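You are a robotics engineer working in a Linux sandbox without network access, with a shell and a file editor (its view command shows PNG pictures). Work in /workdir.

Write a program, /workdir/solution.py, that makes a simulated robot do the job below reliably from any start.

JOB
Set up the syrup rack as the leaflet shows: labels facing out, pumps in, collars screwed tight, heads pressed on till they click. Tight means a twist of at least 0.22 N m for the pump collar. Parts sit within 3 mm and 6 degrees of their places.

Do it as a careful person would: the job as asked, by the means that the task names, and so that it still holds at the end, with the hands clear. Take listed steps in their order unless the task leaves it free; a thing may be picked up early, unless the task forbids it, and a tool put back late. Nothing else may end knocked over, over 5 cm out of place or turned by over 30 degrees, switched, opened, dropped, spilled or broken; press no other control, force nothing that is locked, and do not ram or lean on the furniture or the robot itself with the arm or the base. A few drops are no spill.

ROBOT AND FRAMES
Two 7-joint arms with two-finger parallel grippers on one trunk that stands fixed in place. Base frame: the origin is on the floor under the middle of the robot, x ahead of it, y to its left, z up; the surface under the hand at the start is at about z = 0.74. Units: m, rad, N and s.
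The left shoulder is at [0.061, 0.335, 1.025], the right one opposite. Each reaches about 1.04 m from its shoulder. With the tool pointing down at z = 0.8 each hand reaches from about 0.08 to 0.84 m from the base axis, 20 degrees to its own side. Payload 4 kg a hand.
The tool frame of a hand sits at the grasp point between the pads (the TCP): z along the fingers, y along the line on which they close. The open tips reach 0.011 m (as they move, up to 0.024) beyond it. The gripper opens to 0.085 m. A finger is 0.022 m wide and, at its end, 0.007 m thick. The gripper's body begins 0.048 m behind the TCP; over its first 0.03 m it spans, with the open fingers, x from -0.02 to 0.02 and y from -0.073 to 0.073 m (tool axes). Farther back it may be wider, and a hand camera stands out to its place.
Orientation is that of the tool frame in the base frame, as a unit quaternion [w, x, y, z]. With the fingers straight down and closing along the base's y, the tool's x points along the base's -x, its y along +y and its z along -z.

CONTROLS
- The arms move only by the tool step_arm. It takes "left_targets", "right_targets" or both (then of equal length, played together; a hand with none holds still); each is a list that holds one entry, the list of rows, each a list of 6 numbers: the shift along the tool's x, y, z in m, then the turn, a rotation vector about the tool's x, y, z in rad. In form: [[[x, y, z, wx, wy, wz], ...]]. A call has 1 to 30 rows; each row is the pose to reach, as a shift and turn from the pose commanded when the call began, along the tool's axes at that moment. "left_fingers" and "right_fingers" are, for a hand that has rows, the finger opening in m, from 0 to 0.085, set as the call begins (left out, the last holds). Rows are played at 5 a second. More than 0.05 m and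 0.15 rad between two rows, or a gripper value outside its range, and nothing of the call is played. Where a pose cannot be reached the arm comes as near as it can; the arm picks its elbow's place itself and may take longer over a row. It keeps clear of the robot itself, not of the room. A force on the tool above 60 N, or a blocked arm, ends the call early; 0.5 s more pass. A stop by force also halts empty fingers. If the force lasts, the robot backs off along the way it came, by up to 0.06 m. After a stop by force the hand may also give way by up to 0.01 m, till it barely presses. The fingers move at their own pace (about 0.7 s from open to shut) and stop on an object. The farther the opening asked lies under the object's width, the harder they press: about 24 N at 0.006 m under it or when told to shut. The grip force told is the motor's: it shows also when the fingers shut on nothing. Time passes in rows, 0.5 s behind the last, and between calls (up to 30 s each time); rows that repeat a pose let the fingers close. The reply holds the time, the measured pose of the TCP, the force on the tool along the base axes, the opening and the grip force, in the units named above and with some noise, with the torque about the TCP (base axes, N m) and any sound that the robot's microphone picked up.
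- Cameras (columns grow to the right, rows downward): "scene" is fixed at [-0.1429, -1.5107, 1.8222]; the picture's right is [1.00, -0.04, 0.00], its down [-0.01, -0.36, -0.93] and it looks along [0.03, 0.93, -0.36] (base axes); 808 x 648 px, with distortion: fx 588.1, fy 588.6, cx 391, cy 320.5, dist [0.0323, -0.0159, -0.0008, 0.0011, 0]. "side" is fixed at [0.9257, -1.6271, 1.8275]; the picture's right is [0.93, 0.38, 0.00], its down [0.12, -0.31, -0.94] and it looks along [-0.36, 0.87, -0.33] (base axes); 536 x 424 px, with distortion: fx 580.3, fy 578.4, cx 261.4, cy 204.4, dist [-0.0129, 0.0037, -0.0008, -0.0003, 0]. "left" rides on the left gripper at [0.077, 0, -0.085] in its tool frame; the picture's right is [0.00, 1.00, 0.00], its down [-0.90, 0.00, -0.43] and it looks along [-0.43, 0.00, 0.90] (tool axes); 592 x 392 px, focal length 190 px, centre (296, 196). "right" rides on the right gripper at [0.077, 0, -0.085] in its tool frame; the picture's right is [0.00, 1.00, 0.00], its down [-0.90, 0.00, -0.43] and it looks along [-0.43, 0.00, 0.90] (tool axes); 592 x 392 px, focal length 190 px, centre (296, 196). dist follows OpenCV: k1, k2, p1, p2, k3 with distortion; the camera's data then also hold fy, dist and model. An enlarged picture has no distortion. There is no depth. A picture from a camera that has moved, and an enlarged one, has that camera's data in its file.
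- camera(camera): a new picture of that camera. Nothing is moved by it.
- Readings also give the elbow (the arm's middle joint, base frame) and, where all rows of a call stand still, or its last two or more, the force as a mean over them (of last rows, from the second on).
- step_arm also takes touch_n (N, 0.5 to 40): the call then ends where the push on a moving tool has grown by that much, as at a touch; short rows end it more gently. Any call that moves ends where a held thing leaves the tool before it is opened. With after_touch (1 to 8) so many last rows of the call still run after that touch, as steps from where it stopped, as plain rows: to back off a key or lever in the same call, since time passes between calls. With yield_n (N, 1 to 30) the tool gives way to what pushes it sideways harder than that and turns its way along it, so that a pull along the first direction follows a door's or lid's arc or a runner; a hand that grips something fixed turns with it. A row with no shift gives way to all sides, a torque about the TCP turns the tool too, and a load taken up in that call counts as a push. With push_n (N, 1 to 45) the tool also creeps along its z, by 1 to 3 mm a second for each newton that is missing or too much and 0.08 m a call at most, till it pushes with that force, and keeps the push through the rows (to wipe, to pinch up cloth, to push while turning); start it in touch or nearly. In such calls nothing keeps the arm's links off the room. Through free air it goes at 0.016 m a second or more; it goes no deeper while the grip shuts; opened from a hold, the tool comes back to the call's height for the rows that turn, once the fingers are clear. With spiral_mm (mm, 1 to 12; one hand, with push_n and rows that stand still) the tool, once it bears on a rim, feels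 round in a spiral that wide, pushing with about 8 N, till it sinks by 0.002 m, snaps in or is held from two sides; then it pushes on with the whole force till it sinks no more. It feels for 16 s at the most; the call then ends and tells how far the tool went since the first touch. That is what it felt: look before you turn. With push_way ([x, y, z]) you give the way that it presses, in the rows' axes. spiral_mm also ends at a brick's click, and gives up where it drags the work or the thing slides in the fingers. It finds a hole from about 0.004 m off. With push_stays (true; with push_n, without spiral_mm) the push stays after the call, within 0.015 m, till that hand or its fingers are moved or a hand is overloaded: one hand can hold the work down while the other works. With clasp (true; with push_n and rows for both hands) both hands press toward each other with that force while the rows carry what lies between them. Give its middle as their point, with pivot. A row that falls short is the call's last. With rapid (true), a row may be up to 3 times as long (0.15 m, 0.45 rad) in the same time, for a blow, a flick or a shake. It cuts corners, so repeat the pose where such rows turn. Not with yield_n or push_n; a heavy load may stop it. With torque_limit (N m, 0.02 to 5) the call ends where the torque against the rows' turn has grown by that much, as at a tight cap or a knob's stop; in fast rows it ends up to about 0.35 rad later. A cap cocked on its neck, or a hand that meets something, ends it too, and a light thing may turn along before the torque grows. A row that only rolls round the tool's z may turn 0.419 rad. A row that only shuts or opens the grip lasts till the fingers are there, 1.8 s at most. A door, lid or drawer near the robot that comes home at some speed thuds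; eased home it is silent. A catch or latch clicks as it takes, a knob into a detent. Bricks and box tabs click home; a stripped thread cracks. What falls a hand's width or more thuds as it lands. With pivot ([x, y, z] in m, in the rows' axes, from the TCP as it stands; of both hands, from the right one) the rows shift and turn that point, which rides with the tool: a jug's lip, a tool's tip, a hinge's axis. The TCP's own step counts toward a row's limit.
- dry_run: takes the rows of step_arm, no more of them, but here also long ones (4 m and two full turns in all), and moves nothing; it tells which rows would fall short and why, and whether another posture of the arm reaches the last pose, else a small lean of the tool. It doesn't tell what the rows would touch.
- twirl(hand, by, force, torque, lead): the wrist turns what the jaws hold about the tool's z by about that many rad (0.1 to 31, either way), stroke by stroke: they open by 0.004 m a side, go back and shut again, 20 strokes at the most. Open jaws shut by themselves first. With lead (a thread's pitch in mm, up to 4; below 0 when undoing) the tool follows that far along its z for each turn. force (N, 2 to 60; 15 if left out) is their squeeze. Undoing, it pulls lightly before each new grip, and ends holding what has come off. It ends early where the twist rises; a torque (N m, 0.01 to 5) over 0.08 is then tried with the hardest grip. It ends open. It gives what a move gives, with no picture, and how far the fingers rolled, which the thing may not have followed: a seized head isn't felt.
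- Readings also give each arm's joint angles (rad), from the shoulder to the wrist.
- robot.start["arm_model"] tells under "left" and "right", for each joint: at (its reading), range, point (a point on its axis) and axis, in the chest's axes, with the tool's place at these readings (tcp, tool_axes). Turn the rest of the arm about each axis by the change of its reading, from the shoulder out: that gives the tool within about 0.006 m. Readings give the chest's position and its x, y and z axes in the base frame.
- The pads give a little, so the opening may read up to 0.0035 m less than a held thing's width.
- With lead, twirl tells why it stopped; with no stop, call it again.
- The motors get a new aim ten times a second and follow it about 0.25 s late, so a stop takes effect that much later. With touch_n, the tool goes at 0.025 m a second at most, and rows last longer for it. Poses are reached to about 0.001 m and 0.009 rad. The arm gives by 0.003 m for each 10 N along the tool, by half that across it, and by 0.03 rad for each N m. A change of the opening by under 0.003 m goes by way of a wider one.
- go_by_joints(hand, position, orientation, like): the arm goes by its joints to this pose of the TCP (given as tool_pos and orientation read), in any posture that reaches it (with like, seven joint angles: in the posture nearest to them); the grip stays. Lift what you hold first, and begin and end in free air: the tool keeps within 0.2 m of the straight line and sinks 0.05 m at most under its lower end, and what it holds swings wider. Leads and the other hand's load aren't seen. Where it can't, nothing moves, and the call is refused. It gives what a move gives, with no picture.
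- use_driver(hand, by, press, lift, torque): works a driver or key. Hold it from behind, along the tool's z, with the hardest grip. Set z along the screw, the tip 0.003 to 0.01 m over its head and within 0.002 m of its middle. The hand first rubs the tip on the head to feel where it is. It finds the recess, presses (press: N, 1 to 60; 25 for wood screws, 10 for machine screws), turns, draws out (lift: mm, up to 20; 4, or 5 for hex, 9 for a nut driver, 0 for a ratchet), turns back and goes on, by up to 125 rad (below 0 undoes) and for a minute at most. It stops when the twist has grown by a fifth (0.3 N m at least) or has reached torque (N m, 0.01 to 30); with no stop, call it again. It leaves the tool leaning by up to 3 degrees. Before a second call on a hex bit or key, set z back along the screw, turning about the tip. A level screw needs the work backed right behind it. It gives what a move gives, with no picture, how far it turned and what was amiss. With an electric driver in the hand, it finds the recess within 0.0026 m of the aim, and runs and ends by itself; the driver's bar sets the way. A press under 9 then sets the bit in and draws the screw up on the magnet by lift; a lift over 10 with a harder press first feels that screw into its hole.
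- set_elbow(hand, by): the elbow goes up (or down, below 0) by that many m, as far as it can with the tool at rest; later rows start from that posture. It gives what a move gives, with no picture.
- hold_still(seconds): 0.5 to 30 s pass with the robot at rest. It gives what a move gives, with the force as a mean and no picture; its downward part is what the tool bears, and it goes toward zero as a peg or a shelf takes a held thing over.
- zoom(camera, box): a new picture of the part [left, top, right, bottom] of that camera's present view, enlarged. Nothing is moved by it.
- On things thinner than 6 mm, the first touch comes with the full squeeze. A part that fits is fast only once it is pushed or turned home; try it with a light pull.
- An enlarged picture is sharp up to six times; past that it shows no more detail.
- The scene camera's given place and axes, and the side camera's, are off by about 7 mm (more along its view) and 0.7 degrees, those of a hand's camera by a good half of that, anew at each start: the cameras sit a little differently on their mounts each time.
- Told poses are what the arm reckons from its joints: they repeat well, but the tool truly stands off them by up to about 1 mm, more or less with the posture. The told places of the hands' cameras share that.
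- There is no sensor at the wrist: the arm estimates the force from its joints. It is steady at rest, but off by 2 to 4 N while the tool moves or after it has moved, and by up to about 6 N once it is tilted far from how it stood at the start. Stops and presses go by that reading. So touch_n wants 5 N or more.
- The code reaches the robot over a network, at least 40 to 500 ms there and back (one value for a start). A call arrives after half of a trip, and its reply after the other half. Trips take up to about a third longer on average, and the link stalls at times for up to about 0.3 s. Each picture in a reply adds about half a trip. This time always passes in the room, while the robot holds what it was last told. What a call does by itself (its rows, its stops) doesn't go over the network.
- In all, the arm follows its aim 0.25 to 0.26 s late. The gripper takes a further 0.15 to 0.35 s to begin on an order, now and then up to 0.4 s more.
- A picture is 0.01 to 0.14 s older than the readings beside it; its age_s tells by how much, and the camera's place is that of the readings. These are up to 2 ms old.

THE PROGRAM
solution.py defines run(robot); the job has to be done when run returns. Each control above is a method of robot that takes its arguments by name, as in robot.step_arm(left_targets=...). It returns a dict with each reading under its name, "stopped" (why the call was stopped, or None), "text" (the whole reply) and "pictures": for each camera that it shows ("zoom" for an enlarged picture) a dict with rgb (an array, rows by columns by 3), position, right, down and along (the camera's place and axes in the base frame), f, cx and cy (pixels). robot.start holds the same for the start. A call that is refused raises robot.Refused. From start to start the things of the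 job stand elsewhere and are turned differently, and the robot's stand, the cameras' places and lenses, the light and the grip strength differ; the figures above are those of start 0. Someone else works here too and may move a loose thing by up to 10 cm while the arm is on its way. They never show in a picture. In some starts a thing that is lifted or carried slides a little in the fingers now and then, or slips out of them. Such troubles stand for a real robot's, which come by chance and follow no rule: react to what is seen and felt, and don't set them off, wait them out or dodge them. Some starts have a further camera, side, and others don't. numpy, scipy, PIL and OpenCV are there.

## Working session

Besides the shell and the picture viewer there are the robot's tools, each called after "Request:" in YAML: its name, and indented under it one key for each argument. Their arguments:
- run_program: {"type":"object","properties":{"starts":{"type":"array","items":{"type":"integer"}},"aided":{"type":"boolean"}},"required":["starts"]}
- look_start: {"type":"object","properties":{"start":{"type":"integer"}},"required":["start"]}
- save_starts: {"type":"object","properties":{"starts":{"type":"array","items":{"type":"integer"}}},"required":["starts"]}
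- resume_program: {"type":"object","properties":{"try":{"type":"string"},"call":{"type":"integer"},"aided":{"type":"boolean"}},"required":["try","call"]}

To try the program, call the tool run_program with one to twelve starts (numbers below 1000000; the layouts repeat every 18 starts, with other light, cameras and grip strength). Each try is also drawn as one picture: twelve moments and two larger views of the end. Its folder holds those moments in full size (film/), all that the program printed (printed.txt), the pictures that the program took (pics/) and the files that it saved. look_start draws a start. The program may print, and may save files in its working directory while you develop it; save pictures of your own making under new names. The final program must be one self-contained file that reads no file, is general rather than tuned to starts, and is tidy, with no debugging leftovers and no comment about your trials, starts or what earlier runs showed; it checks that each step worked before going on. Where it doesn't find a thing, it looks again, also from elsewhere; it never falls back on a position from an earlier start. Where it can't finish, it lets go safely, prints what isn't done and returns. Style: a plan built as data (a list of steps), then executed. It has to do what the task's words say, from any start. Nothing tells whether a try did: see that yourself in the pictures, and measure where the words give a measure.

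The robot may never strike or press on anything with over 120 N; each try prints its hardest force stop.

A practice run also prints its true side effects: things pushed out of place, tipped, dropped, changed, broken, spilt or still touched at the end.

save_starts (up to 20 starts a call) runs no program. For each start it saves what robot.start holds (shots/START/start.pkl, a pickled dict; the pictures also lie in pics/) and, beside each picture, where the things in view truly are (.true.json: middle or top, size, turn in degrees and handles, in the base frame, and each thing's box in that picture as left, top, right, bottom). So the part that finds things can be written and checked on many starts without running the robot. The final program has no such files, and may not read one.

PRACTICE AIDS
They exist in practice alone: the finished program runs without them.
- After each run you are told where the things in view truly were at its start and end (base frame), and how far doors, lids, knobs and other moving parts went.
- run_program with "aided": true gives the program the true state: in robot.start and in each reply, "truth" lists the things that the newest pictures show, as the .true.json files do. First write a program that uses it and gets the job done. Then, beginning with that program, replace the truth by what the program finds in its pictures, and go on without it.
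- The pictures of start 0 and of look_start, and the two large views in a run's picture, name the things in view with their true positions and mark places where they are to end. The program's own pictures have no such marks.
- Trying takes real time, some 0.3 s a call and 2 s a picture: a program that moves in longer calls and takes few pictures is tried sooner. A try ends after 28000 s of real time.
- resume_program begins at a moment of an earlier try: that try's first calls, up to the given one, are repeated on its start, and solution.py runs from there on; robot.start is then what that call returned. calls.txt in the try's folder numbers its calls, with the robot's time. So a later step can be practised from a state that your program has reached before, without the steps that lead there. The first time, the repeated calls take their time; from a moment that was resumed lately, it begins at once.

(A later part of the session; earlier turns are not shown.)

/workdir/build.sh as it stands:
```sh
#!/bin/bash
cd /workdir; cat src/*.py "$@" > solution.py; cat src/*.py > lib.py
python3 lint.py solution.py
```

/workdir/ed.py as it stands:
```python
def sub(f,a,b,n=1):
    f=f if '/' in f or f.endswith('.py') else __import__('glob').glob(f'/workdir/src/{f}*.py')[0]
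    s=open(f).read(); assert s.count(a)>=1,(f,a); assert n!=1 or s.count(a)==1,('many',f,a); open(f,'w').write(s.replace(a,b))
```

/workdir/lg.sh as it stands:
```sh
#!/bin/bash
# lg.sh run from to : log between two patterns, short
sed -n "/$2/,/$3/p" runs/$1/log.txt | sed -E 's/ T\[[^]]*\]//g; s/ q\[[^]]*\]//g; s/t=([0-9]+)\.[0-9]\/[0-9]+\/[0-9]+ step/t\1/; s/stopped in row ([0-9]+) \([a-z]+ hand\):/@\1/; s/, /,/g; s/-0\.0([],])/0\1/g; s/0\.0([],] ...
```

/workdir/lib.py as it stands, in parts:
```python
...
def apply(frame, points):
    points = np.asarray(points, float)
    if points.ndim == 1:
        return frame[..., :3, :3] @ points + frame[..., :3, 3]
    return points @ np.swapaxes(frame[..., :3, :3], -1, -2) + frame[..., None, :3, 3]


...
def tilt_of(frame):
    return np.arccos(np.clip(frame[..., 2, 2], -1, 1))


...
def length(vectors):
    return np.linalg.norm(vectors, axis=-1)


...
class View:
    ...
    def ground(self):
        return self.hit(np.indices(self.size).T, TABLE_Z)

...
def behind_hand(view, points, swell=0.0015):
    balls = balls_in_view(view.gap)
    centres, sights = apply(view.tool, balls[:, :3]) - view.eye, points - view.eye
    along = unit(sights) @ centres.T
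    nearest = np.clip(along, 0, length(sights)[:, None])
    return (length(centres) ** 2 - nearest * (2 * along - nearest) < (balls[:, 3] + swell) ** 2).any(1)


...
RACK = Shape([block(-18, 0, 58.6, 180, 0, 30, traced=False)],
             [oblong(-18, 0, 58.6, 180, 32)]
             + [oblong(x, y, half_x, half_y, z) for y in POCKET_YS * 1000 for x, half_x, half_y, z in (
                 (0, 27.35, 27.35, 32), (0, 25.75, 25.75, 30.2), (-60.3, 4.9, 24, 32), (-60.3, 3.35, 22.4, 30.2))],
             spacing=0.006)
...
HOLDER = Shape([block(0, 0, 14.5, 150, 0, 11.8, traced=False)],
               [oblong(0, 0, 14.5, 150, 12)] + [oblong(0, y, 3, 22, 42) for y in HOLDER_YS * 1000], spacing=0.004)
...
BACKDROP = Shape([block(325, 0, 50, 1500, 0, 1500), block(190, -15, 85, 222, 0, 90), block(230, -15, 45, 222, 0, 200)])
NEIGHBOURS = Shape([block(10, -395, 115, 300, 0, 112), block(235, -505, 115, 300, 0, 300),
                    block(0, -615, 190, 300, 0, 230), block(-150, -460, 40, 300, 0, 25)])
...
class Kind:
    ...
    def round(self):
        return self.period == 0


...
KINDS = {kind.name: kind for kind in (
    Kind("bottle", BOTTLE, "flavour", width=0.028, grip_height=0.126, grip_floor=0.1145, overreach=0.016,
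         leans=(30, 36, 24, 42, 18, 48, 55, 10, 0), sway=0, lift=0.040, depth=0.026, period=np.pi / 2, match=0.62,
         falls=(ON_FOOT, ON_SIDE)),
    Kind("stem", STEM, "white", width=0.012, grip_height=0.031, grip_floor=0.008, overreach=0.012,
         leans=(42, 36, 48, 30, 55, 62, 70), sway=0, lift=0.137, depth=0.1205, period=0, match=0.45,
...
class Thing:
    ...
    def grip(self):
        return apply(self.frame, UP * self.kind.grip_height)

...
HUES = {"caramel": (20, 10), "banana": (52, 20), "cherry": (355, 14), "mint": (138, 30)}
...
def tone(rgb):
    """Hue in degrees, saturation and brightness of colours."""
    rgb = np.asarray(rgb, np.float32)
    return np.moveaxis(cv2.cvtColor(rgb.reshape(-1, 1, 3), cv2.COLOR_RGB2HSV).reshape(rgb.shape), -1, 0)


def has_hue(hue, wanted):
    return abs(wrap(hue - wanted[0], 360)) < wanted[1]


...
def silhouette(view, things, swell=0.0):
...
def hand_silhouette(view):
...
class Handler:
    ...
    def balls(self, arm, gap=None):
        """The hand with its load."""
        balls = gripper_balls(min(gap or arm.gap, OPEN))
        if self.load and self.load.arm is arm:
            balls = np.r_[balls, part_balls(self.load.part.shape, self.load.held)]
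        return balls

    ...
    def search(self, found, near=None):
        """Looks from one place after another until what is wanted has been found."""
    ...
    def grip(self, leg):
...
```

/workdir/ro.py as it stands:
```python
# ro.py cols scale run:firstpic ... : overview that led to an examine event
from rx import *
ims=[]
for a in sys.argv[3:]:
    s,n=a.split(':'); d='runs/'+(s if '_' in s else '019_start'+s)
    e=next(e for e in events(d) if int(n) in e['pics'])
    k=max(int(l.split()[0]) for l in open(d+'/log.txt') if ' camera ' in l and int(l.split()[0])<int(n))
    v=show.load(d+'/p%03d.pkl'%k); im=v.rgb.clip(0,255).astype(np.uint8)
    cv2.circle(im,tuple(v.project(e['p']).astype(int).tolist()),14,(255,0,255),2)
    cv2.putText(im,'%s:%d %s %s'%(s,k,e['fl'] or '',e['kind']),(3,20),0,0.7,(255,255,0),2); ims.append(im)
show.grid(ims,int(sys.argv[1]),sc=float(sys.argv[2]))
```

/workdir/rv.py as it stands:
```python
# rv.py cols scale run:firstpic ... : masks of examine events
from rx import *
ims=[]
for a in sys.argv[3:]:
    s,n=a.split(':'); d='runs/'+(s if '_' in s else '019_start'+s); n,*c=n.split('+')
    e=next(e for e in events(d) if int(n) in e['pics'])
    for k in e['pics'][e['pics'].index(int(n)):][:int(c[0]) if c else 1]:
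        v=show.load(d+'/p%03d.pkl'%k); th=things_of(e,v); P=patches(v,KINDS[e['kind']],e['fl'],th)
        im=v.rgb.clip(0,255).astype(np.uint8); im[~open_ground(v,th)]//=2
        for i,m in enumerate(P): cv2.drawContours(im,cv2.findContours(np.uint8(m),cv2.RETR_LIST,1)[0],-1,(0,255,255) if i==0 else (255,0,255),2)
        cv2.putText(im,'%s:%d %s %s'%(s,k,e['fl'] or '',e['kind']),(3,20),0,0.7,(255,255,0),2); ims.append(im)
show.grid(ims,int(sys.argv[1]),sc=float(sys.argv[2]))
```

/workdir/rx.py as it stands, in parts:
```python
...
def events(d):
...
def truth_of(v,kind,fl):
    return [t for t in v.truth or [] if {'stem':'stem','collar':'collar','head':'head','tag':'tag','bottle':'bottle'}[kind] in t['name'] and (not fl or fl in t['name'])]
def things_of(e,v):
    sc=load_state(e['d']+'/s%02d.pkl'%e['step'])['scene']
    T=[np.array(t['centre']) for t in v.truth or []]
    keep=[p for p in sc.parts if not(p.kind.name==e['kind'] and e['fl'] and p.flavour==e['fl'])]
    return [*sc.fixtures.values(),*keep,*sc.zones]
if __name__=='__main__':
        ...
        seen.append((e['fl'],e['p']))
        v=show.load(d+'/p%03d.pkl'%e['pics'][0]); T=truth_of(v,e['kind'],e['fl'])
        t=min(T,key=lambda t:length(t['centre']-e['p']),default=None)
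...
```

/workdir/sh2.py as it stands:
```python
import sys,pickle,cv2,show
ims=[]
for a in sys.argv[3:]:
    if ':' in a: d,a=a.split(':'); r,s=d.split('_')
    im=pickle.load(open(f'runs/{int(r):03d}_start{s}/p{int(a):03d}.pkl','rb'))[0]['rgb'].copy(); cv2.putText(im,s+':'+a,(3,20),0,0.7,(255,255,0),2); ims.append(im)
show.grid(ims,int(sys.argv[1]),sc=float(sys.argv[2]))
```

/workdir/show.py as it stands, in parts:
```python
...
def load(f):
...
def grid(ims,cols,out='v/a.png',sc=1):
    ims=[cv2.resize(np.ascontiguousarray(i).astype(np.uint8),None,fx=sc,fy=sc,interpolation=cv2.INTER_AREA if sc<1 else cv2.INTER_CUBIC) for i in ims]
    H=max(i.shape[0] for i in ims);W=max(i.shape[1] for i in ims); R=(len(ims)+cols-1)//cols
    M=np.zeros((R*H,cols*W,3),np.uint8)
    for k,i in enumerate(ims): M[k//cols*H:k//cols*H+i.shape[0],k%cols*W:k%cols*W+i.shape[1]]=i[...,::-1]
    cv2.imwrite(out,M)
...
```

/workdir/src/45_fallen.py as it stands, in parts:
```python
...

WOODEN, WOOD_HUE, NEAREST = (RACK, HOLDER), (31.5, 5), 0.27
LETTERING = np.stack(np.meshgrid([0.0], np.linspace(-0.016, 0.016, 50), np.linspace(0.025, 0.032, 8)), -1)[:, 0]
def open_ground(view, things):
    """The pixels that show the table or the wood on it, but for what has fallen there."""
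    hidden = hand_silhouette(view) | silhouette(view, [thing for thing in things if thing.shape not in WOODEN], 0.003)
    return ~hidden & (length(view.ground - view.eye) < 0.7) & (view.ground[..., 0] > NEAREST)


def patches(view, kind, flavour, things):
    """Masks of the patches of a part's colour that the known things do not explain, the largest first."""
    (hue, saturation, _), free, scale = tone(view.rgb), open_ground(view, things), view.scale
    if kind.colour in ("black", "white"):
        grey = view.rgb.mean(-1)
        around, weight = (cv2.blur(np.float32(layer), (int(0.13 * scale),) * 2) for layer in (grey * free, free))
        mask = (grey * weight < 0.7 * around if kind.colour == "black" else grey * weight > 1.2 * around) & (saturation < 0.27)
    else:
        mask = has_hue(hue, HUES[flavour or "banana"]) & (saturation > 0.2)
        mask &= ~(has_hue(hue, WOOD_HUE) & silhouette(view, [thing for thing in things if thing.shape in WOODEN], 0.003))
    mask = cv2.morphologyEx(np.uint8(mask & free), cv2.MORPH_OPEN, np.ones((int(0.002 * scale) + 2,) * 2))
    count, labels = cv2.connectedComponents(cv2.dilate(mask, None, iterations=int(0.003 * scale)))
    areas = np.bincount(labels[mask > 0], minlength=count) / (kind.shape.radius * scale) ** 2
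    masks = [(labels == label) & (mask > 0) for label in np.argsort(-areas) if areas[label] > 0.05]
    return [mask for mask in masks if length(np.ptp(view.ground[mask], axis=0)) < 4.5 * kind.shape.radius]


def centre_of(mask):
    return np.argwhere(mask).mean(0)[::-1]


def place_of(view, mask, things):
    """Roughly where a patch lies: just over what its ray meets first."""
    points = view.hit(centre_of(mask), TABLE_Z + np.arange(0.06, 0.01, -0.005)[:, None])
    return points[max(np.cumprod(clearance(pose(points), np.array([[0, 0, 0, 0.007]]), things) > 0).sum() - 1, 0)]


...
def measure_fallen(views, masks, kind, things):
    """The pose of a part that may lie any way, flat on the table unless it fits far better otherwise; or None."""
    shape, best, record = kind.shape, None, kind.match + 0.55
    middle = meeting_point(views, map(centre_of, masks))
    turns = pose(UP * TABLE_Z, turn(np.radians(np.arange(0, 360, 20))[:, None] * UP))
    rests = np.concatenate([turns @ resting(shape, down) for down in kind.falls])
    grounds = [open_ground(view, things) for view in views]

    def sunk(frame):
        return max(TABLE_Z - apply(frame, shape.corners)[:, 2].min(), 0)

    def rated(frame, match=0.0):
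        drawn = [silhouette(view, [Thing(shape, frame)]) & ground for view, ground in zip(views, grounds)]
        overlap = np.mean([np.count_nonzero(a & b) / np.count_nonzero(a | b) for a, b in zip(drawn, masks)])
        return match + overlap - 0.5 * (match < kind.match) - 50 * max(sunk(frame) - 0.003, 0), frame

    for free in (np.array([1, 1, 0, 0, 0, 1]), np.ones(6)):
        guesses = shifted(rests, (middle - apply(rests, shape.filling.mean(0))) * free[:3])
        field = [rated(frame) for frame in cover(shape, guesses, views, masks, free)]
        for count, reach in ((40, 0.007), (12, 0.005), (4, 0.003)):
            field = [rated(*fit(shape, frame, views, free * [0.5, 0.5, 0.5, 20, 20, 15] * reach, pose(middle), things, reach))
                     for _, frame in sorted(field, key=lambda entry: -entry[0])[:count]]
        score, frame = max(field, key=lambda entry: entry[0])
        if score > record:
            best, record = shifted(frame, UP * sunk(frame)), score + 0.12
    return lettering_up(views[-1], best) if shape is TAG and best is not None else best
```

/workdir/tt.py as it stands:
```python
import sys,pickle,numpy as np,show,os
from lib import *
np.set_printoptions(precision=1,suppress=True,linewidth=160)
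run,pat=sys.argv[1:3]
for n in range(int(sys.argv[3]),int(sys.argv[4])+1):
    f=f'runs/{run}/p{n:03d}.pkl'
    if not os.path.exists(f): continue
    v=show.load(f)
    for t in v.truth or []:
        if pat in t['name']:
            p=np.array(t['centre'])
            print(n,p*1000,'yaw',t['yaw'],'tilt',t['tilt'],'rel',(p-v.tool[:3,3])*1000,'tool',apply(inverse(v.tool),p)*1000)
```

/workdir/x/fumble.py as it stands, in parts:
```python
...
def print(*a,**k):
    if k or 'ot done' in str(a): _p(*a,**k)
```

View /workdir/v/a.png

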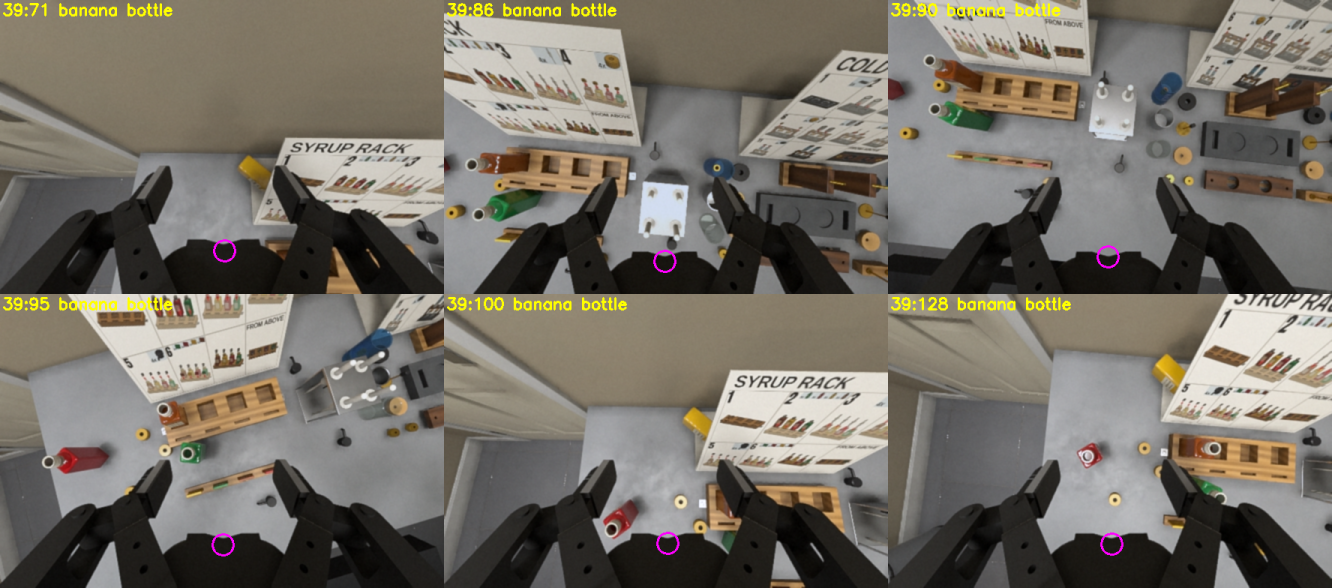

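```bash
cd /workdir; cat ed.py; cp -r src src_ctx5
python3 - <<'E'
from ed import sub
sub('30','''    return balls[(balls[:, 0] < 0.03) & (balls[:, 2] > -0.11)]''','''    palm = [[0.014, y, -0.07, 0.018] for y in (-0.02, 0.0, 0.02)]
    return np.r_[balls[(balls[:, 0] < 0.03) & (balls[:, 2] > -0.11)], palm]''')
E
./build.sh; python3 - <<'E'
import show
from lib import *
ims=[]
for f in ('runs/019_start39/p100.pkl','runs/019_start39/p095.pkl'):
    v=show.load(f); im=(v.rgb*1.5).clip(0,255).astype(np.uint8)
    cv2.drawContours(im,cv2.findContours(np.uint8(hand_silhouette(v)),cv2.RETR_LIST,1)[0],-1,(0,255,255),1)
    m=behind_hand(v,v.ground.reshape(-1,3)).reshape(im.shape[:2]); cv2.drawContours(im,cv2.findContours(np.uint8(m),cv2.RETR_LIST,1)[0],-1,(255,0,255),1)
    ims.append(im)
show.grid(ims,2,sc=1)
E
```

```text
def sub(f,a,b,n=1):
    f=f if '/' in f or f.endswith('.py') else __import__('glob').glob(f'/workdir/src/{f}*.py')[0]
    s=open(f).read(); assert s.count(a)>=1,(f,a); assert n!=1 or s.count(a)==1,('many',f,a); open(f,'w').write(s.replace(a,b))
```

View /workdir/v/a.png

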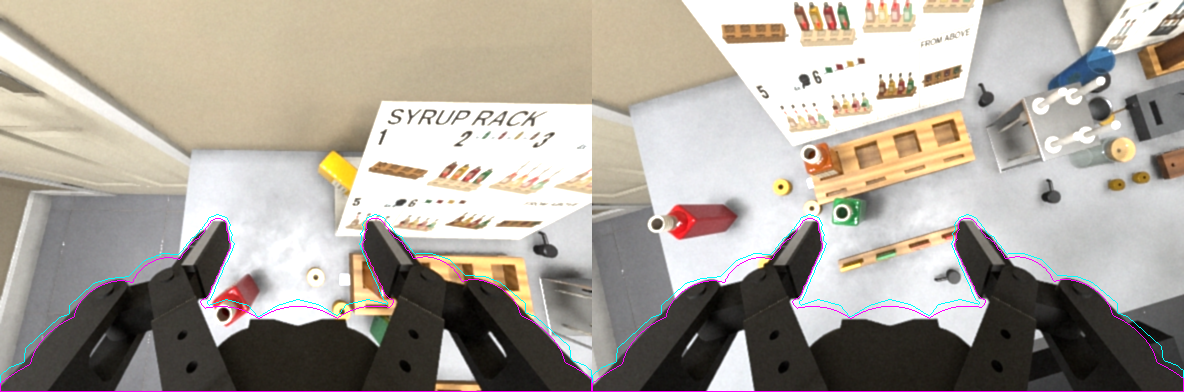

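```bash
cd /workdir; python3 - <<'E'
from ed import sub
sub('30','''palm = [[0.014, y, -0.07, 0.018] for y in (-0.02, 0.0, 0.02)]''','''palm = [[0.014, y, -0.0775, 0.016] for y in (-0.017, 0.0, 0.017)]''')
sub('45','''WOODEN, WOOD_HUE, NEAREST = (RACK, HOLDER), (31.5, 5), 0.27''','''WOODEN, WOOD_HUE, NEAREST = (RACK, HOLDER), (31.5, 5), 0.25''')
s=open('src/45_fallen.py').read()
a=s.index('def patches('); b=s.index('def centre_of')
s=s[:a]+'''def patches(view, kind, flavour, things):
    """Masks of the patches of a part's colour that the known things do not explain, the largest first."""
    (hue, saturation, brightness), free, scale = tone(view.rgb), open_ground(view, things), view.scale
    if kind.colour in ("black", "white"):
        grey = view.rgb.mean(-1)
        around, weight = (cv2.blur(np.float32(layer), (int(0.13 * scale),) * 2) for layer in (grey * free, free))
        mask = grey * weight < 0.7 * around if kind.colour == "black" else grey * weight > 1.2 * around
        mask &= (saturation < 0.27) & free
    else:
        wanted = hue_of(kind, flavour)
        alike = [thing for thing in things if thing.kind and hue_of(thing.kind, thing.flavour) == wanted]
        wood = has_hue(hue, WOOD_HUE) & silhouette(view, [thing for thing in things if thing.shape in WOODEN], 0.003)
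        mask = has_hue(hue, wanted) & (saturation > np.where(free, 0.2, 0.5)) & (brightness > 35)
        mask &= ~(wood | hand_silhouette(view) | silhouette(view, alike, 0.003))
    mask = cv2.morphologyEx(np.uint8(mask), cv2.MORPH_OPEN, np.ones((int(0.002 * scale) + 2,) * 2)) > 0
    count, labels = cv2.connectedComponents(cv2.dilate(np.uint8(mask), None, iterations=int(0.003 * scale)))
    areas = np.bincount(labels[mask & free], minlength=count) / (kind.shape.radius * scale) ** 2
    masks = [(labels == label) & mask for label in np.argsort(-areas) if areas[label] > 0.05]
    return [mask for mask in masks if length(np.ptp(view.ground[mask], axis=0)) < 4.5 * kind.shape.radius]


def hue_of(kind, flavour):
    return HUES.get("banana" if kind.colour == "brass" else flavour)


'''+s[b:]
s=s.replace('''    grounds = [open_ground(view, things) for view in views]''','''    grounds = [open_ground(view, things) | mask for view, mask in zip(views, masks)]''')
open('src/45_fallen.py','w').write(s)
E
./build.sh; cat > rm.py <<'E'
# rm.py kind runs : re-measure true examine events
from rx import *
kind=sys.argv[1]
for d in sys.argv[2:]:
    seen=[]
    for e in events(d):
        if e['kind']!=kind or len(e['pics'])<2: continue
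        if any(f==e['fl'] and length(p-e['p'])<.07 for f,p in seen) or len(seen)>3: continue
        V=[show.load(d+'/p%03d.pkl'%k) for k in e['pics'][:2]]; T=truth_of(V[0],kind,e['fl'])
        t=min(T,key=lambda t:length(t['centre']-e['p']),default=None)
        if not t or length(t['centre']-e['p'])>.06: continue
        seen.append((e['fl'],e['p'])); K=KINDS[kind]
        th=[x for x in things_of(e,V[0]) if x.shape not in(BACKDROP,NEIGHBOURS)]; M=[patches(v,K,e['fl'],th) for v in V]; t0=time.time()
        f=measure_fallen(V,[m[0] for m in M],K,th) if all(M) else 0
        print(d[-2:],e['fl'],e['pics'][0],np.array(t['centre']),t['tilt'],'->',f if f is None or f is 0 else (((apply(f,K.shape.middle)-t['centre'])*1e3).round().tolist(),round(np.degrees(tilt_of(f)))),'%.0fs'%(time.time()-t0),flush=True)
E
export OMP_NUM_THREADS=1 OPENBLAS_NUM_THREADS=1; (timeout 280 python3 -W ignore rm.py bottle runs/019_start{36,37,38,39,40,41,42} > /tmp/a.txt &  timeout 280 python3 -W ignore rm.py bottle runs/019_start{43,44,45,46,47} > /tmp/b.txt; wait); cat /tmp/a.txt /tmp/b.txt
```

```text
36 mint 142 [0.597 0.04  0.766] 89 -> ([-0.0, 0.0, -1.0], 90) 4s
37 banana 82 [0.65  0.431 0.765] 90 -> ([-1.0, 0.0, -0.0], 90) 4s
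38 banana 93 [0.773 0.227 0.765] 90 -> ([1.0, -1.0, -0.0], 90) 4s
39 banana 73 [0.965 0.237 0.768] 90 -> 0 0s
39 mint 244 [0.762 0.113 0.799] 90 -> ([0.0, -2.0, 2.0], 90) 4s
40 banana 69 [0.823 0.173 0.765] 90 -> ([-0.0, 0.0, -0.0], 90) 4s
41 banana 138 [0.535 0.12  0.78 ] 76 -> ([0.0, 0.0, -1.0], 78) 4s
42 banana 70 [0.735 0.562 0.765] 90 -> ([-0.0, 3.0, -0.0], 90) 4s
42 mint 74 [0.904 0.539 0.765] 90 -> ([1.0, 1.0, 2.0], 91) 4s
42 banana 104 [0.785 0.489 0.765] 90 -> ([-0.0, 2.0, -0.0], 90) 4s
43 caramel 73 [0.607 0.234 0.765] 90 -> ([-0.0, 1.0, -0.0], 90) 4s
43 caramel 416 [0.628 0.152 0.778] 113 -> ([-1.0, 1.0, 1.0], 113) 4s
43 banana 1575 [0.369 0.457 0.765] 90 -> ([-1.0, 0.0, -0.0], 90) 4s
43 banana 1760 [0.451 0.426 0.765] 90 -> ([-1.0, 0.0, -0.0], 90) 3s
44 caramel 90 [0.281 0.068 0.765] 90 -> ([-1.0, 1.0, -0.0], 90) 4s
44 cherry 265 [ 0.473 -0.162  0.777] 90 -> ([0.0, -2.0, -3.0], 90) 4s
44 mint 524 [ 0.504 -0.119  0.779] 77 -> None 4s
44 mint 581 [ 0.504 -0.119  0.779] 77 -> ([25.0, -15.0, -7.0], 103) 3s
45 banana 172 [0.862 0.217 0.765] 90 -> ([-2.0, 0.0, -0.0], 90) 3s
45 cherry 184 [0.774 0.34  0.765] 90 -> ([-1.0, -0.0, -0.0], 90) 4s
45 cherry 434 [ 0.601 -0.002  0.766] 90 -> ([-1.0, 0.0, -1.0], 90) 4s
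46 banana 95 [ 0.76  -0.011  0.796] 60 -> ([-2.0, 1.0, -0.0], 59) 3s
46 cherry 227 [0.531 0.162 0.765] 90 -> ([-2.0, -0.0, -0.0], 90) 4s
46 cherry 421 [0.56  0.055 0.765] 90 -> ([-1.0, -0.0, -0.0], 90) 4s
46 cherry 681 [ 0.539 -0.045  0.772] 83 -> ([-1.0, 0.0, 0.0], 83) 4s
47 banana 80 [0.616 0.31  0.765] 90 -> ([27.0, 10.0, -0.0], 90) 4s
47 mint 159 [0.623 0.356 0.765] 90 -> ([0.0, -1.0, -0.0], 90) 4s
```

```bash
cd /workdir; sed -i 's/return \[\*sc.fixtures.values(),\*keep,\*sc.zones\]/return [*sc.fixtures.values(),*keep]/' rx.py; python3 rv.py 3 0.6 47:80+2 44:524+2 44:581+2
```

```text
(no output)
```

View /workdir/v/a.png

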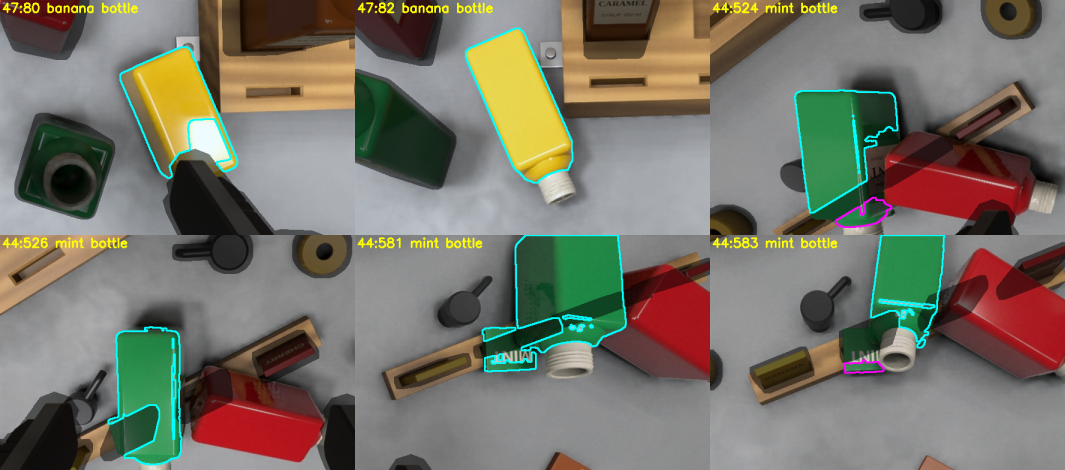

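```bash
cd /workdir; python3 ev.py tag 330 runs/019_* | sed -E 's/ x(\*[0-9]+)?//g'; ./lg.sh 019_start36 "STEP 19" "ZZZ" 170 | grep -E "^    " | grep -v EXAM | tail -12
```

```text
36 s18 BAD rseat gone
36 s19 ok rseat askew rseat
37 s16 ok +head(t73) rseat SLIP@886 +(t116) lstag-110 gone +(t90) lstag-78 lseat50
37 s17 ok rseat SLIP@959 +(t1) rseat
38 s17 ok rseat SLIP@878 +(t1) rseat
38 s19 ok lseat SLIP@940 +(t0) lseat
39 s16 BAD lstag43 askew lstag43*2 DOWN@1170 lstag43 gone +(t0) lstag43*8
39 s19 ok rseat SLIP@1625 +(t92) +collar(t1) rstag-90 lseat50 unseated +(t90) rdrag115 rseat58
40 s16 ok rseat askew rseat SLIP@2455 +head(t180) +(t0) rseat
40 s17 BAD rseat SLIP@2646
40 s18 ok lseat askew lseat SLIP@2961 +(t0) lseat
41 s17 ok rseat SLIP@738 +(t0) rseat
41 s18 ok rseat SLIP@830 +(t1) rseat
41 s19 ok rseat askew lseat
42 s17 ok rseat SLIP@906 +(t90) lseat58
42 s18 ok rseat SLIP@963 +(t89) rseat50 noin rseat50 noin rseat50 noin rseat50 noin rseat50 noin rseat50 noin rseat50
42 s19 BAD rseat SLIP@1310
43 s16 ok lstag43 nogrip +(t90)
44 s17 BAD lseat SLIP@1525
44 s19 BAD lseat53 gone +collar(t90)
45 s16 ok rseat askew rseat SLIP@1257 +(t0) rseat
45 s17 ok rseat SLIP@1364 +(t0) rseat
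45 s18 ok lseat SLIP@1470 +(t91) rdrag100 lseat50
45 s19 ok lseat askew rseat
46 s16 ok rseat head-gone +head(t0) lseat head-gone +head(t0) rseat head-gone +head(t0) lseat head-gone +head(t0) rseat head-gone +head(t0) lseat head-gone +head(t0) rseat head-gone +head(t0) rseat head-gone +head(t0) lseat SLIP@2861 +(t92) ldrag-82 rseat50 g
46 s19 ok lseat askew lseat SLIP@3141 +min.bottle(t94) +(t115) rdrag79 gone +(t89) rdrag-54 lstag90 lseat58
47 s16 ok rseat askew rseat unseated +head(t180) +(t80) lstag-42 rseat gone +(t86) lstag50 rseat
47 s17 BAD rstag43 SLIP@1228 +(t0) rstag43*11
47 s19 BAD rseat gone
    LEG min.tag r cost 2.1 lean 48 take 0 put -0 
    remeasure True tag 0.72 [-5.5,0,0,0,0,0.3] tag 0.72 [0,0,0,0,0,0] tag 0.72 [0,0,0,0,0,0]
    remeasure True tag 0.85 [0,-0.1,0,0,0,-0.1]
    measure_load None tag 0.61 [-0.5,0,-0.1,0,-0.1,0] tag 0.98 [-0.5,0,-1.9,0,0.4,0] tag 0.64 [1.1,0.1,0.4,0,-1.7,0]
    remeasure True rack 0.91 [0,0.2,0,0,0,-0.1]
    measure_load None tag 0.61 [-0.5,-0.1,-0.1,0,0,0] tag 0.80 [6.2,-0.1,-1.8,0,-8.6,0] tag 0.99 [0,0,0.1,0,-1.1,0]
    remeasure True rack 0.96 [0,0,0,0,0,0]
    measure_load None tag 1.00 [0.1,0,0.2,0,0,0]
    remeasure True rack 0.93 [0,0,0,0,0,0]
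    remeasure False tag 0.36 [-1.6,-0.7,0,0,0,0.1] tag 0.35 [0,-1.0,0,0,0,-0.1] tag 0.35 [0,0,0,0,0,0]
    remeasure False tag 0.25 [-0.3,-0.4,0,0,0,0.3] tag 0.26 [0,0,0,0,0,0.1] tag 0.25 [0,0,0,0,0,0]
    remeasure True tag 0.84 [-0.5,-1.0,0,0,0,0.1]
```

```bash
cd /workdir; f(){ sed -n "/STEP $2 /,/STEP $(($2+1)) /p" runs/019_start$1/log.txt; }; for a in "36 18" "44 19" "47 19"; do f $a | grep -B1 -m1 remeasure | cut -c1-150; done; f 36 19 | grep -B1 "remeasure" | grep zoom | awk '{printf $1" "}'; echo; for a in "40 17" "42 19" "44 17"; do f $a | grep -A4 "EXAMINE tag" | grep -E "zoom|EXAMINE tag"| head -3 | tr '\n' ' '; f $a | grep DROP; done; python3 tt.py 019_start40 "banana tag" 2646 2652 | cut -c1-60 | tail -1;  python3 tt.py 019_start42 "mint tag" 1310 1316| cut -c1-60 | tail -1; python3 tt.py 019_start44 "banana tag" 1525 1530| cut -c1-60 | tail -1; f 47 17 | grep -m2 LEG; ./lg.sh 019_start42 "STEP 18" "STEP 19" 150 | sed -n '/ADD/,/not go in/p' | head -32
```

```text
1218 zoom right 3.2
    remeasure False tag 0.59 [-5.0, -0.0, -0.0, -0.0, -0.0, -0.0] tag 0.59 [-0.0, -0.3, -0.0, 0.0, 0.0, -0.0] tag 0.59 [0.0, 0.3, -0.0, 0.0, -0.0, -0.
1658 zoom left 3.2
    remeasure False tag 0.50 [-5.0, -0.7, -0.0, 0.0, -0.0, 0.0] tag 0.51 [-0.0, 0.2, -0.0, 0.0, 0.0, 0.0] tag 0.51 [-0.0, 0.0, -0.0, 0.0, 0.0, -0.0]
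1622 zoom right 3.1
    remeasure False tag 0.57 [-3.5, -1.6, -0.0, 0.0, 0.0, 0.6] tag 0.56 [0.0, 0.0, -0.0, 0.0, 0.0, 0.0] tag 0.56 [-0.0, -0.0, -0.0, 0.0, 0.0, -0.0]
1276 1278 1283 1287 1296 1306 1314 1316 1318 
    EXAMINE tag banana [0.826 0.232 0.755] 2677 zoom left 5.2 2679 zoom left 5.2     DROP ban.tag (0.6347 0.0634 0.8257 y-179 t137.2)
    EXAMINE tag mint [0.593 0.132 0.755] 1315 zoom left 5.1     EXAMINE tag mint [0.59  0.129 0.755]     DROP min.tag (0.6228 0.0711 0.8241 y180 t137.1)
    EXAMINE tag banana [0.457 0.036 0.755] 1536 zoom right 5.5     EXAMINE tag banana [ 0.471 -0.4    0.755]     DROP ban.tag (0.5303 -0.0434 0.8450 y-179 t137.1)
2651 [600.  88. 759.] yaw -96.0 tilt 0 rel [  19.4  -84.6 -1
1315 [594. 131. 759.] yaw -90.0 tilt 0 rel [  94.6   90.8 -1
1530 [461.  46. 749.] yaw -161.0 tilt 109 rel [  82.4  336.4
    LEG ban.tag r cost 47.2 lean 43 take -0 put 60 sway -0 STAGE(0.4840 0.2479 0.7440 y-0 t0.0)(0.5200 0.4500 0.7400 y60 t0.0)
    LEG ban.tag r cost 46.6 lean 43 take 39 put 60 sway -0 STAGE(0.4983 0.3994 0.7400 y-141 t0.0)(0.5200 0.4500 0.7400 y-120 t0.0)
    ADD che.tag(0.6010 0.0829 0.7439 y-177 t89.2)
    LEG che.tag r cost 6.6 lean 50 take -177 put 0 
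1026 t1783 R=24 Rfingers=0.055 | [0.5605,0.0825,0.821] F[0.3,-1.1,0.1] g0.0552/0.1
    remeasure True tag 0.73 [-2.4,-0.8,0,0,0,-3.2] tag 0.86 [0,-0.4,0,0,0,1.3] tag 0.85 [0,0.1,0,0,0,0.2]
1029 t1784 R=2 | [0.5588,0.0831,0.795] F[2.5,0.5,0.2] g0.0552/0.1
1030 t1786 touch_n=12 R=5 | [0.5587,0.0833,0.7668] F[2.2,1.9,-0.9] g0.0552/0.0
1031 t1788 R=1 Rfingers=0.0 | [0.5589,0.0832,0.7669] F[1.1,1.4,0.9] g0.044/37.2
    remeasure True tag 0.75 [-1.6,3.2,0,0,0,1.3] tag 0.82 [-0.6,0,0,0,0,-0.2]
1033 t1789 R=3 | [0.5583,0.0833,0.7965] F[0.6,-0.5,-1.3] g0.044/36.6
1034 t1796 R=30 | [0.6326,0.1074,0.8223] F[1.1,0,-0.3] g0.044/36.6
1035 t1797 R=3 | [0.6367,0.1096,0.8235] F[1.6,0.6,0.7] g0.044/36.7
    measure_load None tag 0.74 [0.8,0.5,1.2,0,0.6,0]
    remeasure True rack 0.83 [-1.7,-2.5,0,0,0,-0.1]
1038 t1799 R=4 | [0.6773,0.105,0.8219] F[-0.1,1.0,-0.8] g0.044/36.5
1039 t1800 R=2 | [0.6759,0.1057,0.822] F[-0.1,-0.2,1.1] g0.044/36.4
1040 t1801 R=2 | [0.6768,0.107,0.8222] F[0.1,0.6,-1.3] g0.044/36.5
1041 t1803 touch_n=8 R=4 | [0.6771,0.1071,0.8167] F[0.6,0.1,1.5] g0.044/36.9 @3 TOUCH
1042 t1804 touch_n=8 R=4 | [0.6778,0.1076,0.8167] F[0.1,-0.1,2.1] g0.044/36.4 @3 TOUCH
1043 t1805 R=1 | [0.6754,0.1052,0.8234] F[0.3,0.5,-0.2] g0.044/36.3
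1044 t1806 R=3 | [0.6197,0.1065,0.824] F[1.1,-0.4,-1.2] g0.044/36.5
    measure_load None tag 0.63 [0.1,-0.2,-0.3,0,-0.2,0] tag 0.55 [5.6,0.5,0.4,0,-2.6,0] tag 0.55 [0.9,0.8,-2.6,0,0.2,0]
    remeasure True rack 0.73 [0.3,0,0,0,0,0] rack 0.74 [0,0,0,0,0,0] rack 0.74 [0,0,0,0,0,0]
1047 t1808 R=5 | [0.6768,0.1058,0.8219] F[0.6,1.4,-0.7] g0.044/36.5
1048 t1809 touch_n=8 R=4 | [0.6767,0.1062,0.8163] F[-1.2,1.4,0.3] g0.044/36.8 @3 TOUCH
1049 t1811 touch_n=8 R=4 | [0.6779,0.106,0.8171] F[-0.4,1.8,1.5] g0.044/36.8 @3 TOUCH
1050 t1812 R=1 | [0.675,0.106,0.8233] F[1.3,0.6,-1.3] g0.044/36.3
1051 t1813 R=3 | [0.6046,0.1076,0.8235] F[2.3,0.2,1.5] g0.044/37.0
    measure_load None tag 0.65 [-0.2,0,-0.3,0,0.2,0] tag 0.80 [1.7,1.8,-9.2,0,1.7,0] tag 0.83 [0.1,0.1,-0.2,0,-0.1,0]
    remeasure True rack 0.82 [-0.1,0.3,0,0,0,0]
1054 t1815 R=5 | [0.6772,0.1065,0.8218] F[1.5,0.2,-0.4] g0.044/36.3
1055 t1816 touch_n=8 R=4 | [0.6772,0.1066,0.8163] F[0.6,-1.3,-0.1] g0.044/36.9 @3 TOUCH
1056 t1817 touch_n=8 R=4 | [0.6771,0.1065,0.8158] F[-1.1,-0.3,0] g0.044/36.7 @2 TOUCH
```

```bash
cd /workdir; python3 sh2.py 4 0.6 19_36:1218 19_44:1658 19_47:1622 19_36:1278 1314 1316 1318 19_42:1315 1027 1032 1037 19_40:2651; python3 tt.py 019_start36 "cherry tag" 1218 1218 | cut -c1-50;  python3 tt.py 019_start44 "mint tag" 1658 1658 | cut -c1-50; python3 tt.py 019_start47 "mint tag" 1622 1622 | cut -c1-50; python3 tt.py 019_start36 "mint tag" 1276 1318 | cut -c1-50;  python3 tt.py 019_start42 "cherry tag" 1026 1037
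```

```text
1218 [-289.  212.    3.] yaw -99.0 tilt 90 rel [-8
1658 [478. -79. 755.] yaw -109.0 tilt 90 rel [  3.
1622 [450. 168. 743.] yaw -90.0 tilt 90 rel [-22.9
1276 [535. 219. 763.] yaw -89.0 tilt 0 rel [  8.2 
1278 [535. 219. 763.] yaw -89.0 tilt 0 rel [  2.3 
1279 [535. 219. 763.] yaw -89.0 tilt 0 rel [  2.3 
1283 [535. 218. 763.] yaw -89.0 tilt 0 rel [  8.5 
1286 [670.  14. 806.] yaw -90.0 tilt 16 rel [ 14.9
1287 [670.  14. 806.] yaw -90.0 tilt 16 rel [ 14.8
1295 [655.  15. 807.] yaw -90.0 tilt 16 rel [ 15.1
1296 [655.  15. 806.] yaw -90.0 tilt 16 rel [ 15. 
1305 [647.  15. 809.] yaw -90.0 tilt 7 rel [ 11.1 
1306 [647.  15. 809.] yaw -90.0 tilt 7 rel [ 11.  
1314 [591.  52. 743.] yaw -117.0 tilt 90 rel [ -48
1316 [591.  52. 743.] yaw -117.0 tilt 90 rel [  -8
1318 [591.  52. 743.] yaw -117.0 tilt 90 rel [ -98
1027 [582.  83. 743.] yaw -89.0 tilt 90 rel [ 20.8   0.6 -77.5] tool [32.9  3.4 73. ]
1028 [582.  83. 743.] yaw -89.0 tilt 90 rel [ 20.7   0.7 -77.6] tool [33.   3.4 73.1]
1032 [582.  82. 743.] yaw -89.0 tilt 90 rel [ 22.4  -1.  -23.8] tool [-2.3  0.3 32.7]
1036 [661. 109. 799.] yaw 88.0 tilt 1 rel [ 23.8  -0.1 -23.8] tool [-2.7  0.6 33.5]
1037 [661. 109. 799.] yaw 88.0 tilt 1 rel [ 23.7   0.2 -23.9] tool [-2.8  0.4 33.5]
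```

View /workdir/v/a.png

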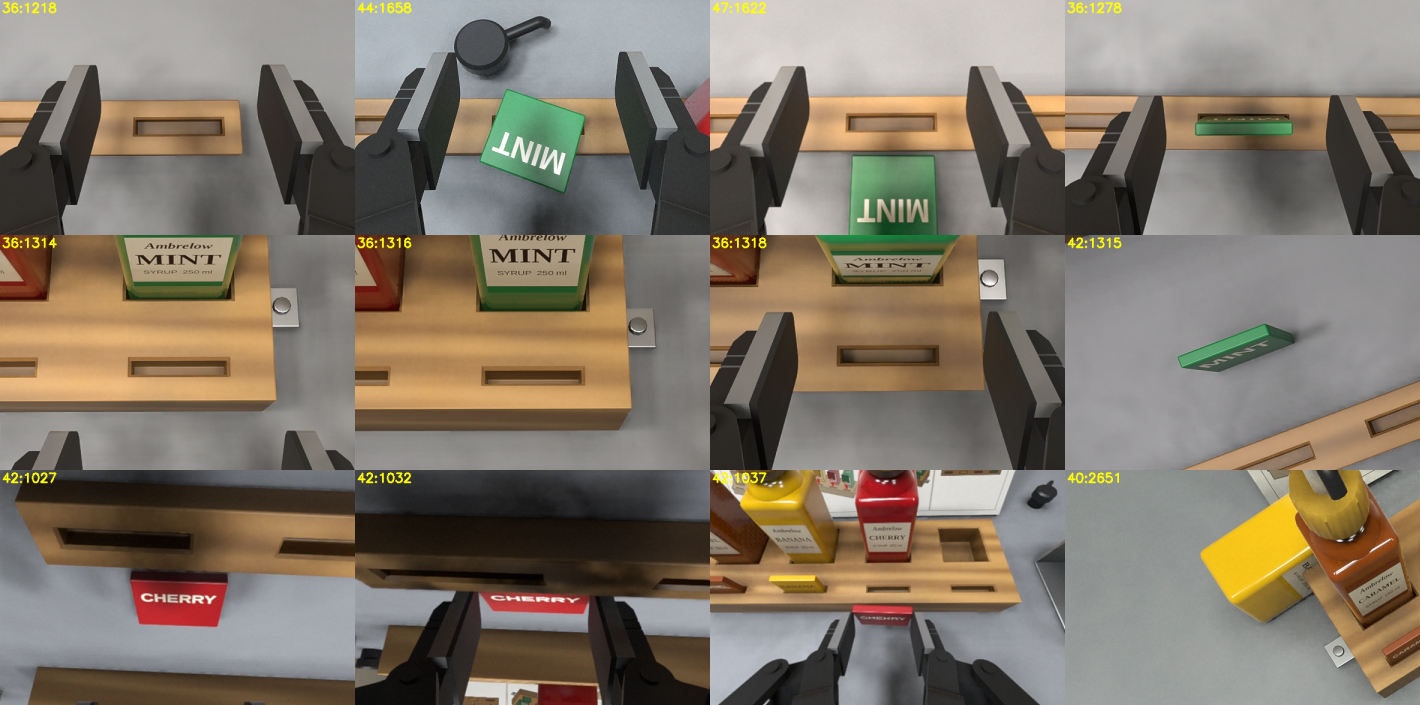

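```bash
cd /workdir; cat > ra.py <<'E'
from rx import *
for d in sorted(glob.glob('runs/019_*')):
    L=open(d+'/log.txt').read().split('\n')
    for i,l in enumerate(L):
        if 'tag is askew' in l:
            n=int(L[i-2].split()[0]); leg=next(x for x in L[i::-1] if 'LEG' in x).split()[1]
            v=show.load(d+'/p%03d.pkl'%n); t=[t for t in v.truth if t['name'].endswith('tag') and t['name'][:3]==leg[:3]][0]
            print(d[-2:],n,leg,t['centre'],t['tilt'])
        if 'ADD' in l and ('head' in l or 'collar' in l or 'stem' in l):
            n=int(next(x for x in L[i::-1] if ' zoom ' in x).split()[0]); m=re.search(r'(\w+)\((\S+) (\S+) (\S+) y(\S+) t([\d.]+)',l)
            if float(m[6])>20 and m[1]=='head': print('  ',d[-2:],n,l.strip()[4:],end=';')
E
python3 ra.py | cut -c1-600
```

```text
   36 696 head(0.6107 0.0764 0.7550 y-13 t90.0);   36 967 head(0.5674 0.1769 0.7550 y125 t90.0);   36 971 head(0.5983 -0.0419 0.7650 y94 t175.5);   36 997 head(0.3430 0.1485 0.7510 y65 t73.9);   36 1023 head(0.5673 0.1769 0.7550 y124 t90.0);   36 1093 head(0.8461 0.6892 0.7510 y-126 t73.9);36 1276 min.tag [0.535, 0.219, 0.763] 0
   37 748 head(0.8432 -0.2089 0.7510 y-98 t73.9);   37 771 head(0.8433 -0.2084 0.7510 y-97 t73.9);   37 795 head(0.8432 -0.2090 0.7510 y-99 t73.9);   37 820 head(0.8431 -0.2090 0.7510 y-99 t73.9);   37 848 head(0.8430 -0.2092 0.7510 y-99 t73.9);   37 875 head(0.8430 -0.2092 0.7510 y-99 t73.9);   38 656 head(0.6001 0.1006 0.7649 y-7 t175.9);   38 678 head(0.5878 -0.0372 0.7510 y-114 t73.9);   38 690 head(0.6020 0.1011 0.7640 y-117 t180.0);   38 717 head(0.5741 0.2614 0.7550 y101 t90.0);39 1140 car.tag [0.531, 0.041, 0.763] 17
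   40 1826 head(0.5816 0.1095 0.7550 y-57 t90.0);   40 2058 head(0.5892 0.0035 0.7510 y-55 t73.9);40 2439 car.tag [0.531, -0.009, 0.763] 17
   40 2492 head(0.6375 0.0500 0.7640 y162 t180.0);40 2950 che.tag [0.531, -0.086, 0.763] 17
41 900 min.tag [0.481, 0.119, 0.763] 17
   42 736 head(0.6372 0.1288 0.7640 y-176 t180.0);   42 765 head(0.4163 0.1486 0.7550 y-10 t90.0);   43 3491 head(0.6801 -0.2108 0.7640 y45 t180.0);   43 3638 head(0.4843 0.2707 0.7640 y69 t180.0);   43 3823 head(0.5069 -0.3566 0.7640 y63 t180.0);   43 3928 head(0.4808 0.0951 0.7649 y-68 t175.6);   43 4096 head(0.6099 0.3761 0.7550 y-45 t90.0);   45 448 head(0.6550 -0.1600 0.7550 y55 t90.0);45 1246 car.tag [0.531, -0.01, 0.763] 17
45 1561 min.tag [0.531, 0.069, 0.763] 17
46 3128 min.tag [0.481, 0.068, 0.763] 17
47 1085 car.tag [0.485, 0.091, 0.763] 0
   47 1131 head(0.6095 -0.1031 0.7640 y0 t180.0);
```

```bash
cd /workdir; python3 ev.py stem,collar,head 900 runs/019_* | sed -E 's/ x(\*[0-9]+)?//g' | awk '$3=="BAD" || NF>9' | cut -c1-260; for r in 37 47; do grep -h "Not done" runs/019_start$r/printed.txt; done
```

```text
36 s11 BAD lseat SLIP@640 +(t91)
36 s14 ok lseat blocked +(t0) rseat SLIP@956 +(t90) +(t175) lstag-145 rstag50 gone +(t73) lstag50 lstag66 gone +(t90) lstag66 lseat
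36 s15 ok lseat DOWN@1072 lseat gone +(t73) lstag110 rstag50 lseat
37 s15 BAD rstag8 DOWN@731 rstag8 gone +(t73) rdrag-57 rstag-50 gone +(t73) rdrag-56 rstag-50 gone +(t73) rdrag-57 rstag-50 gone +(t73) rdrag-57 rstag-50 gone +(t73) rdrag-57 rstag-50 gone
38 s12 ok rseat SLIP@645 +(t175) +(t73) lstag-135 gone +(t180) lstag135 lstag50 gone +(t90) lstag66 rseat
39 s8 ok lseat SLIP@731 +(t180) +min.bottle(t90) lstag145 rstag50 lseat
40 s11 BAD rseat SLIP@805 right hand out of reach, approached as far +(t180) rstag145 lstag-42 DOWN@954 rseat gone +(t0) rseat nogrip rdrag-57 rdrag-74 gone +(t73) ldrag94 gone +(t124) ldrag-120 ldrag-113 gone
40 s12 ok lseat SLIP@1796 +(t90) lstag66 lseat noway lseat
40 s15 ok rseat SLIP@2011 +collar(t90) +(t73) lstag-42 rseat SLIP@2195 lstag30 rseat
42 s10 ok lseat SLIP@522 +(t180) +(t180) lstag145 lstag50 gone +(t90) lstag50 lstag145 lstag58 lseat
42 s12 ok lseat DOWN@726 lseat gone +(t180) lstag-135 rstag58 gone +(t90) lstag50 lseat
43 s14 ok lseat SLIP@3476 +(t180) ldrag-154 lstag-145 lstag-42 gone +(t180) rstag-135 rstag50 gone +(t180) lstag-135 lstag-42 gone +(t175) rstag145 lstag50 gone +(t90) lstag66 lseat noway
44 s5 ok rseat SLIP@816 +(t87) rseat50 noin rseat50 gone rseat
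47 s4 ok lseat SLIP@223 +(t84) lseat58 noin lseat58 noway lseat58
47 s12 ok lseat left hand out of reach, approached as far  lseat SLIP@925 +collar(t0) lseat
Not done: head of the mint syrup
Not done: stem of the mint syrup, collar of the mint syrup, head of the mint syrup, tag of the banana syrup, tag of the cherry syrup, tag of the mint syrup
```

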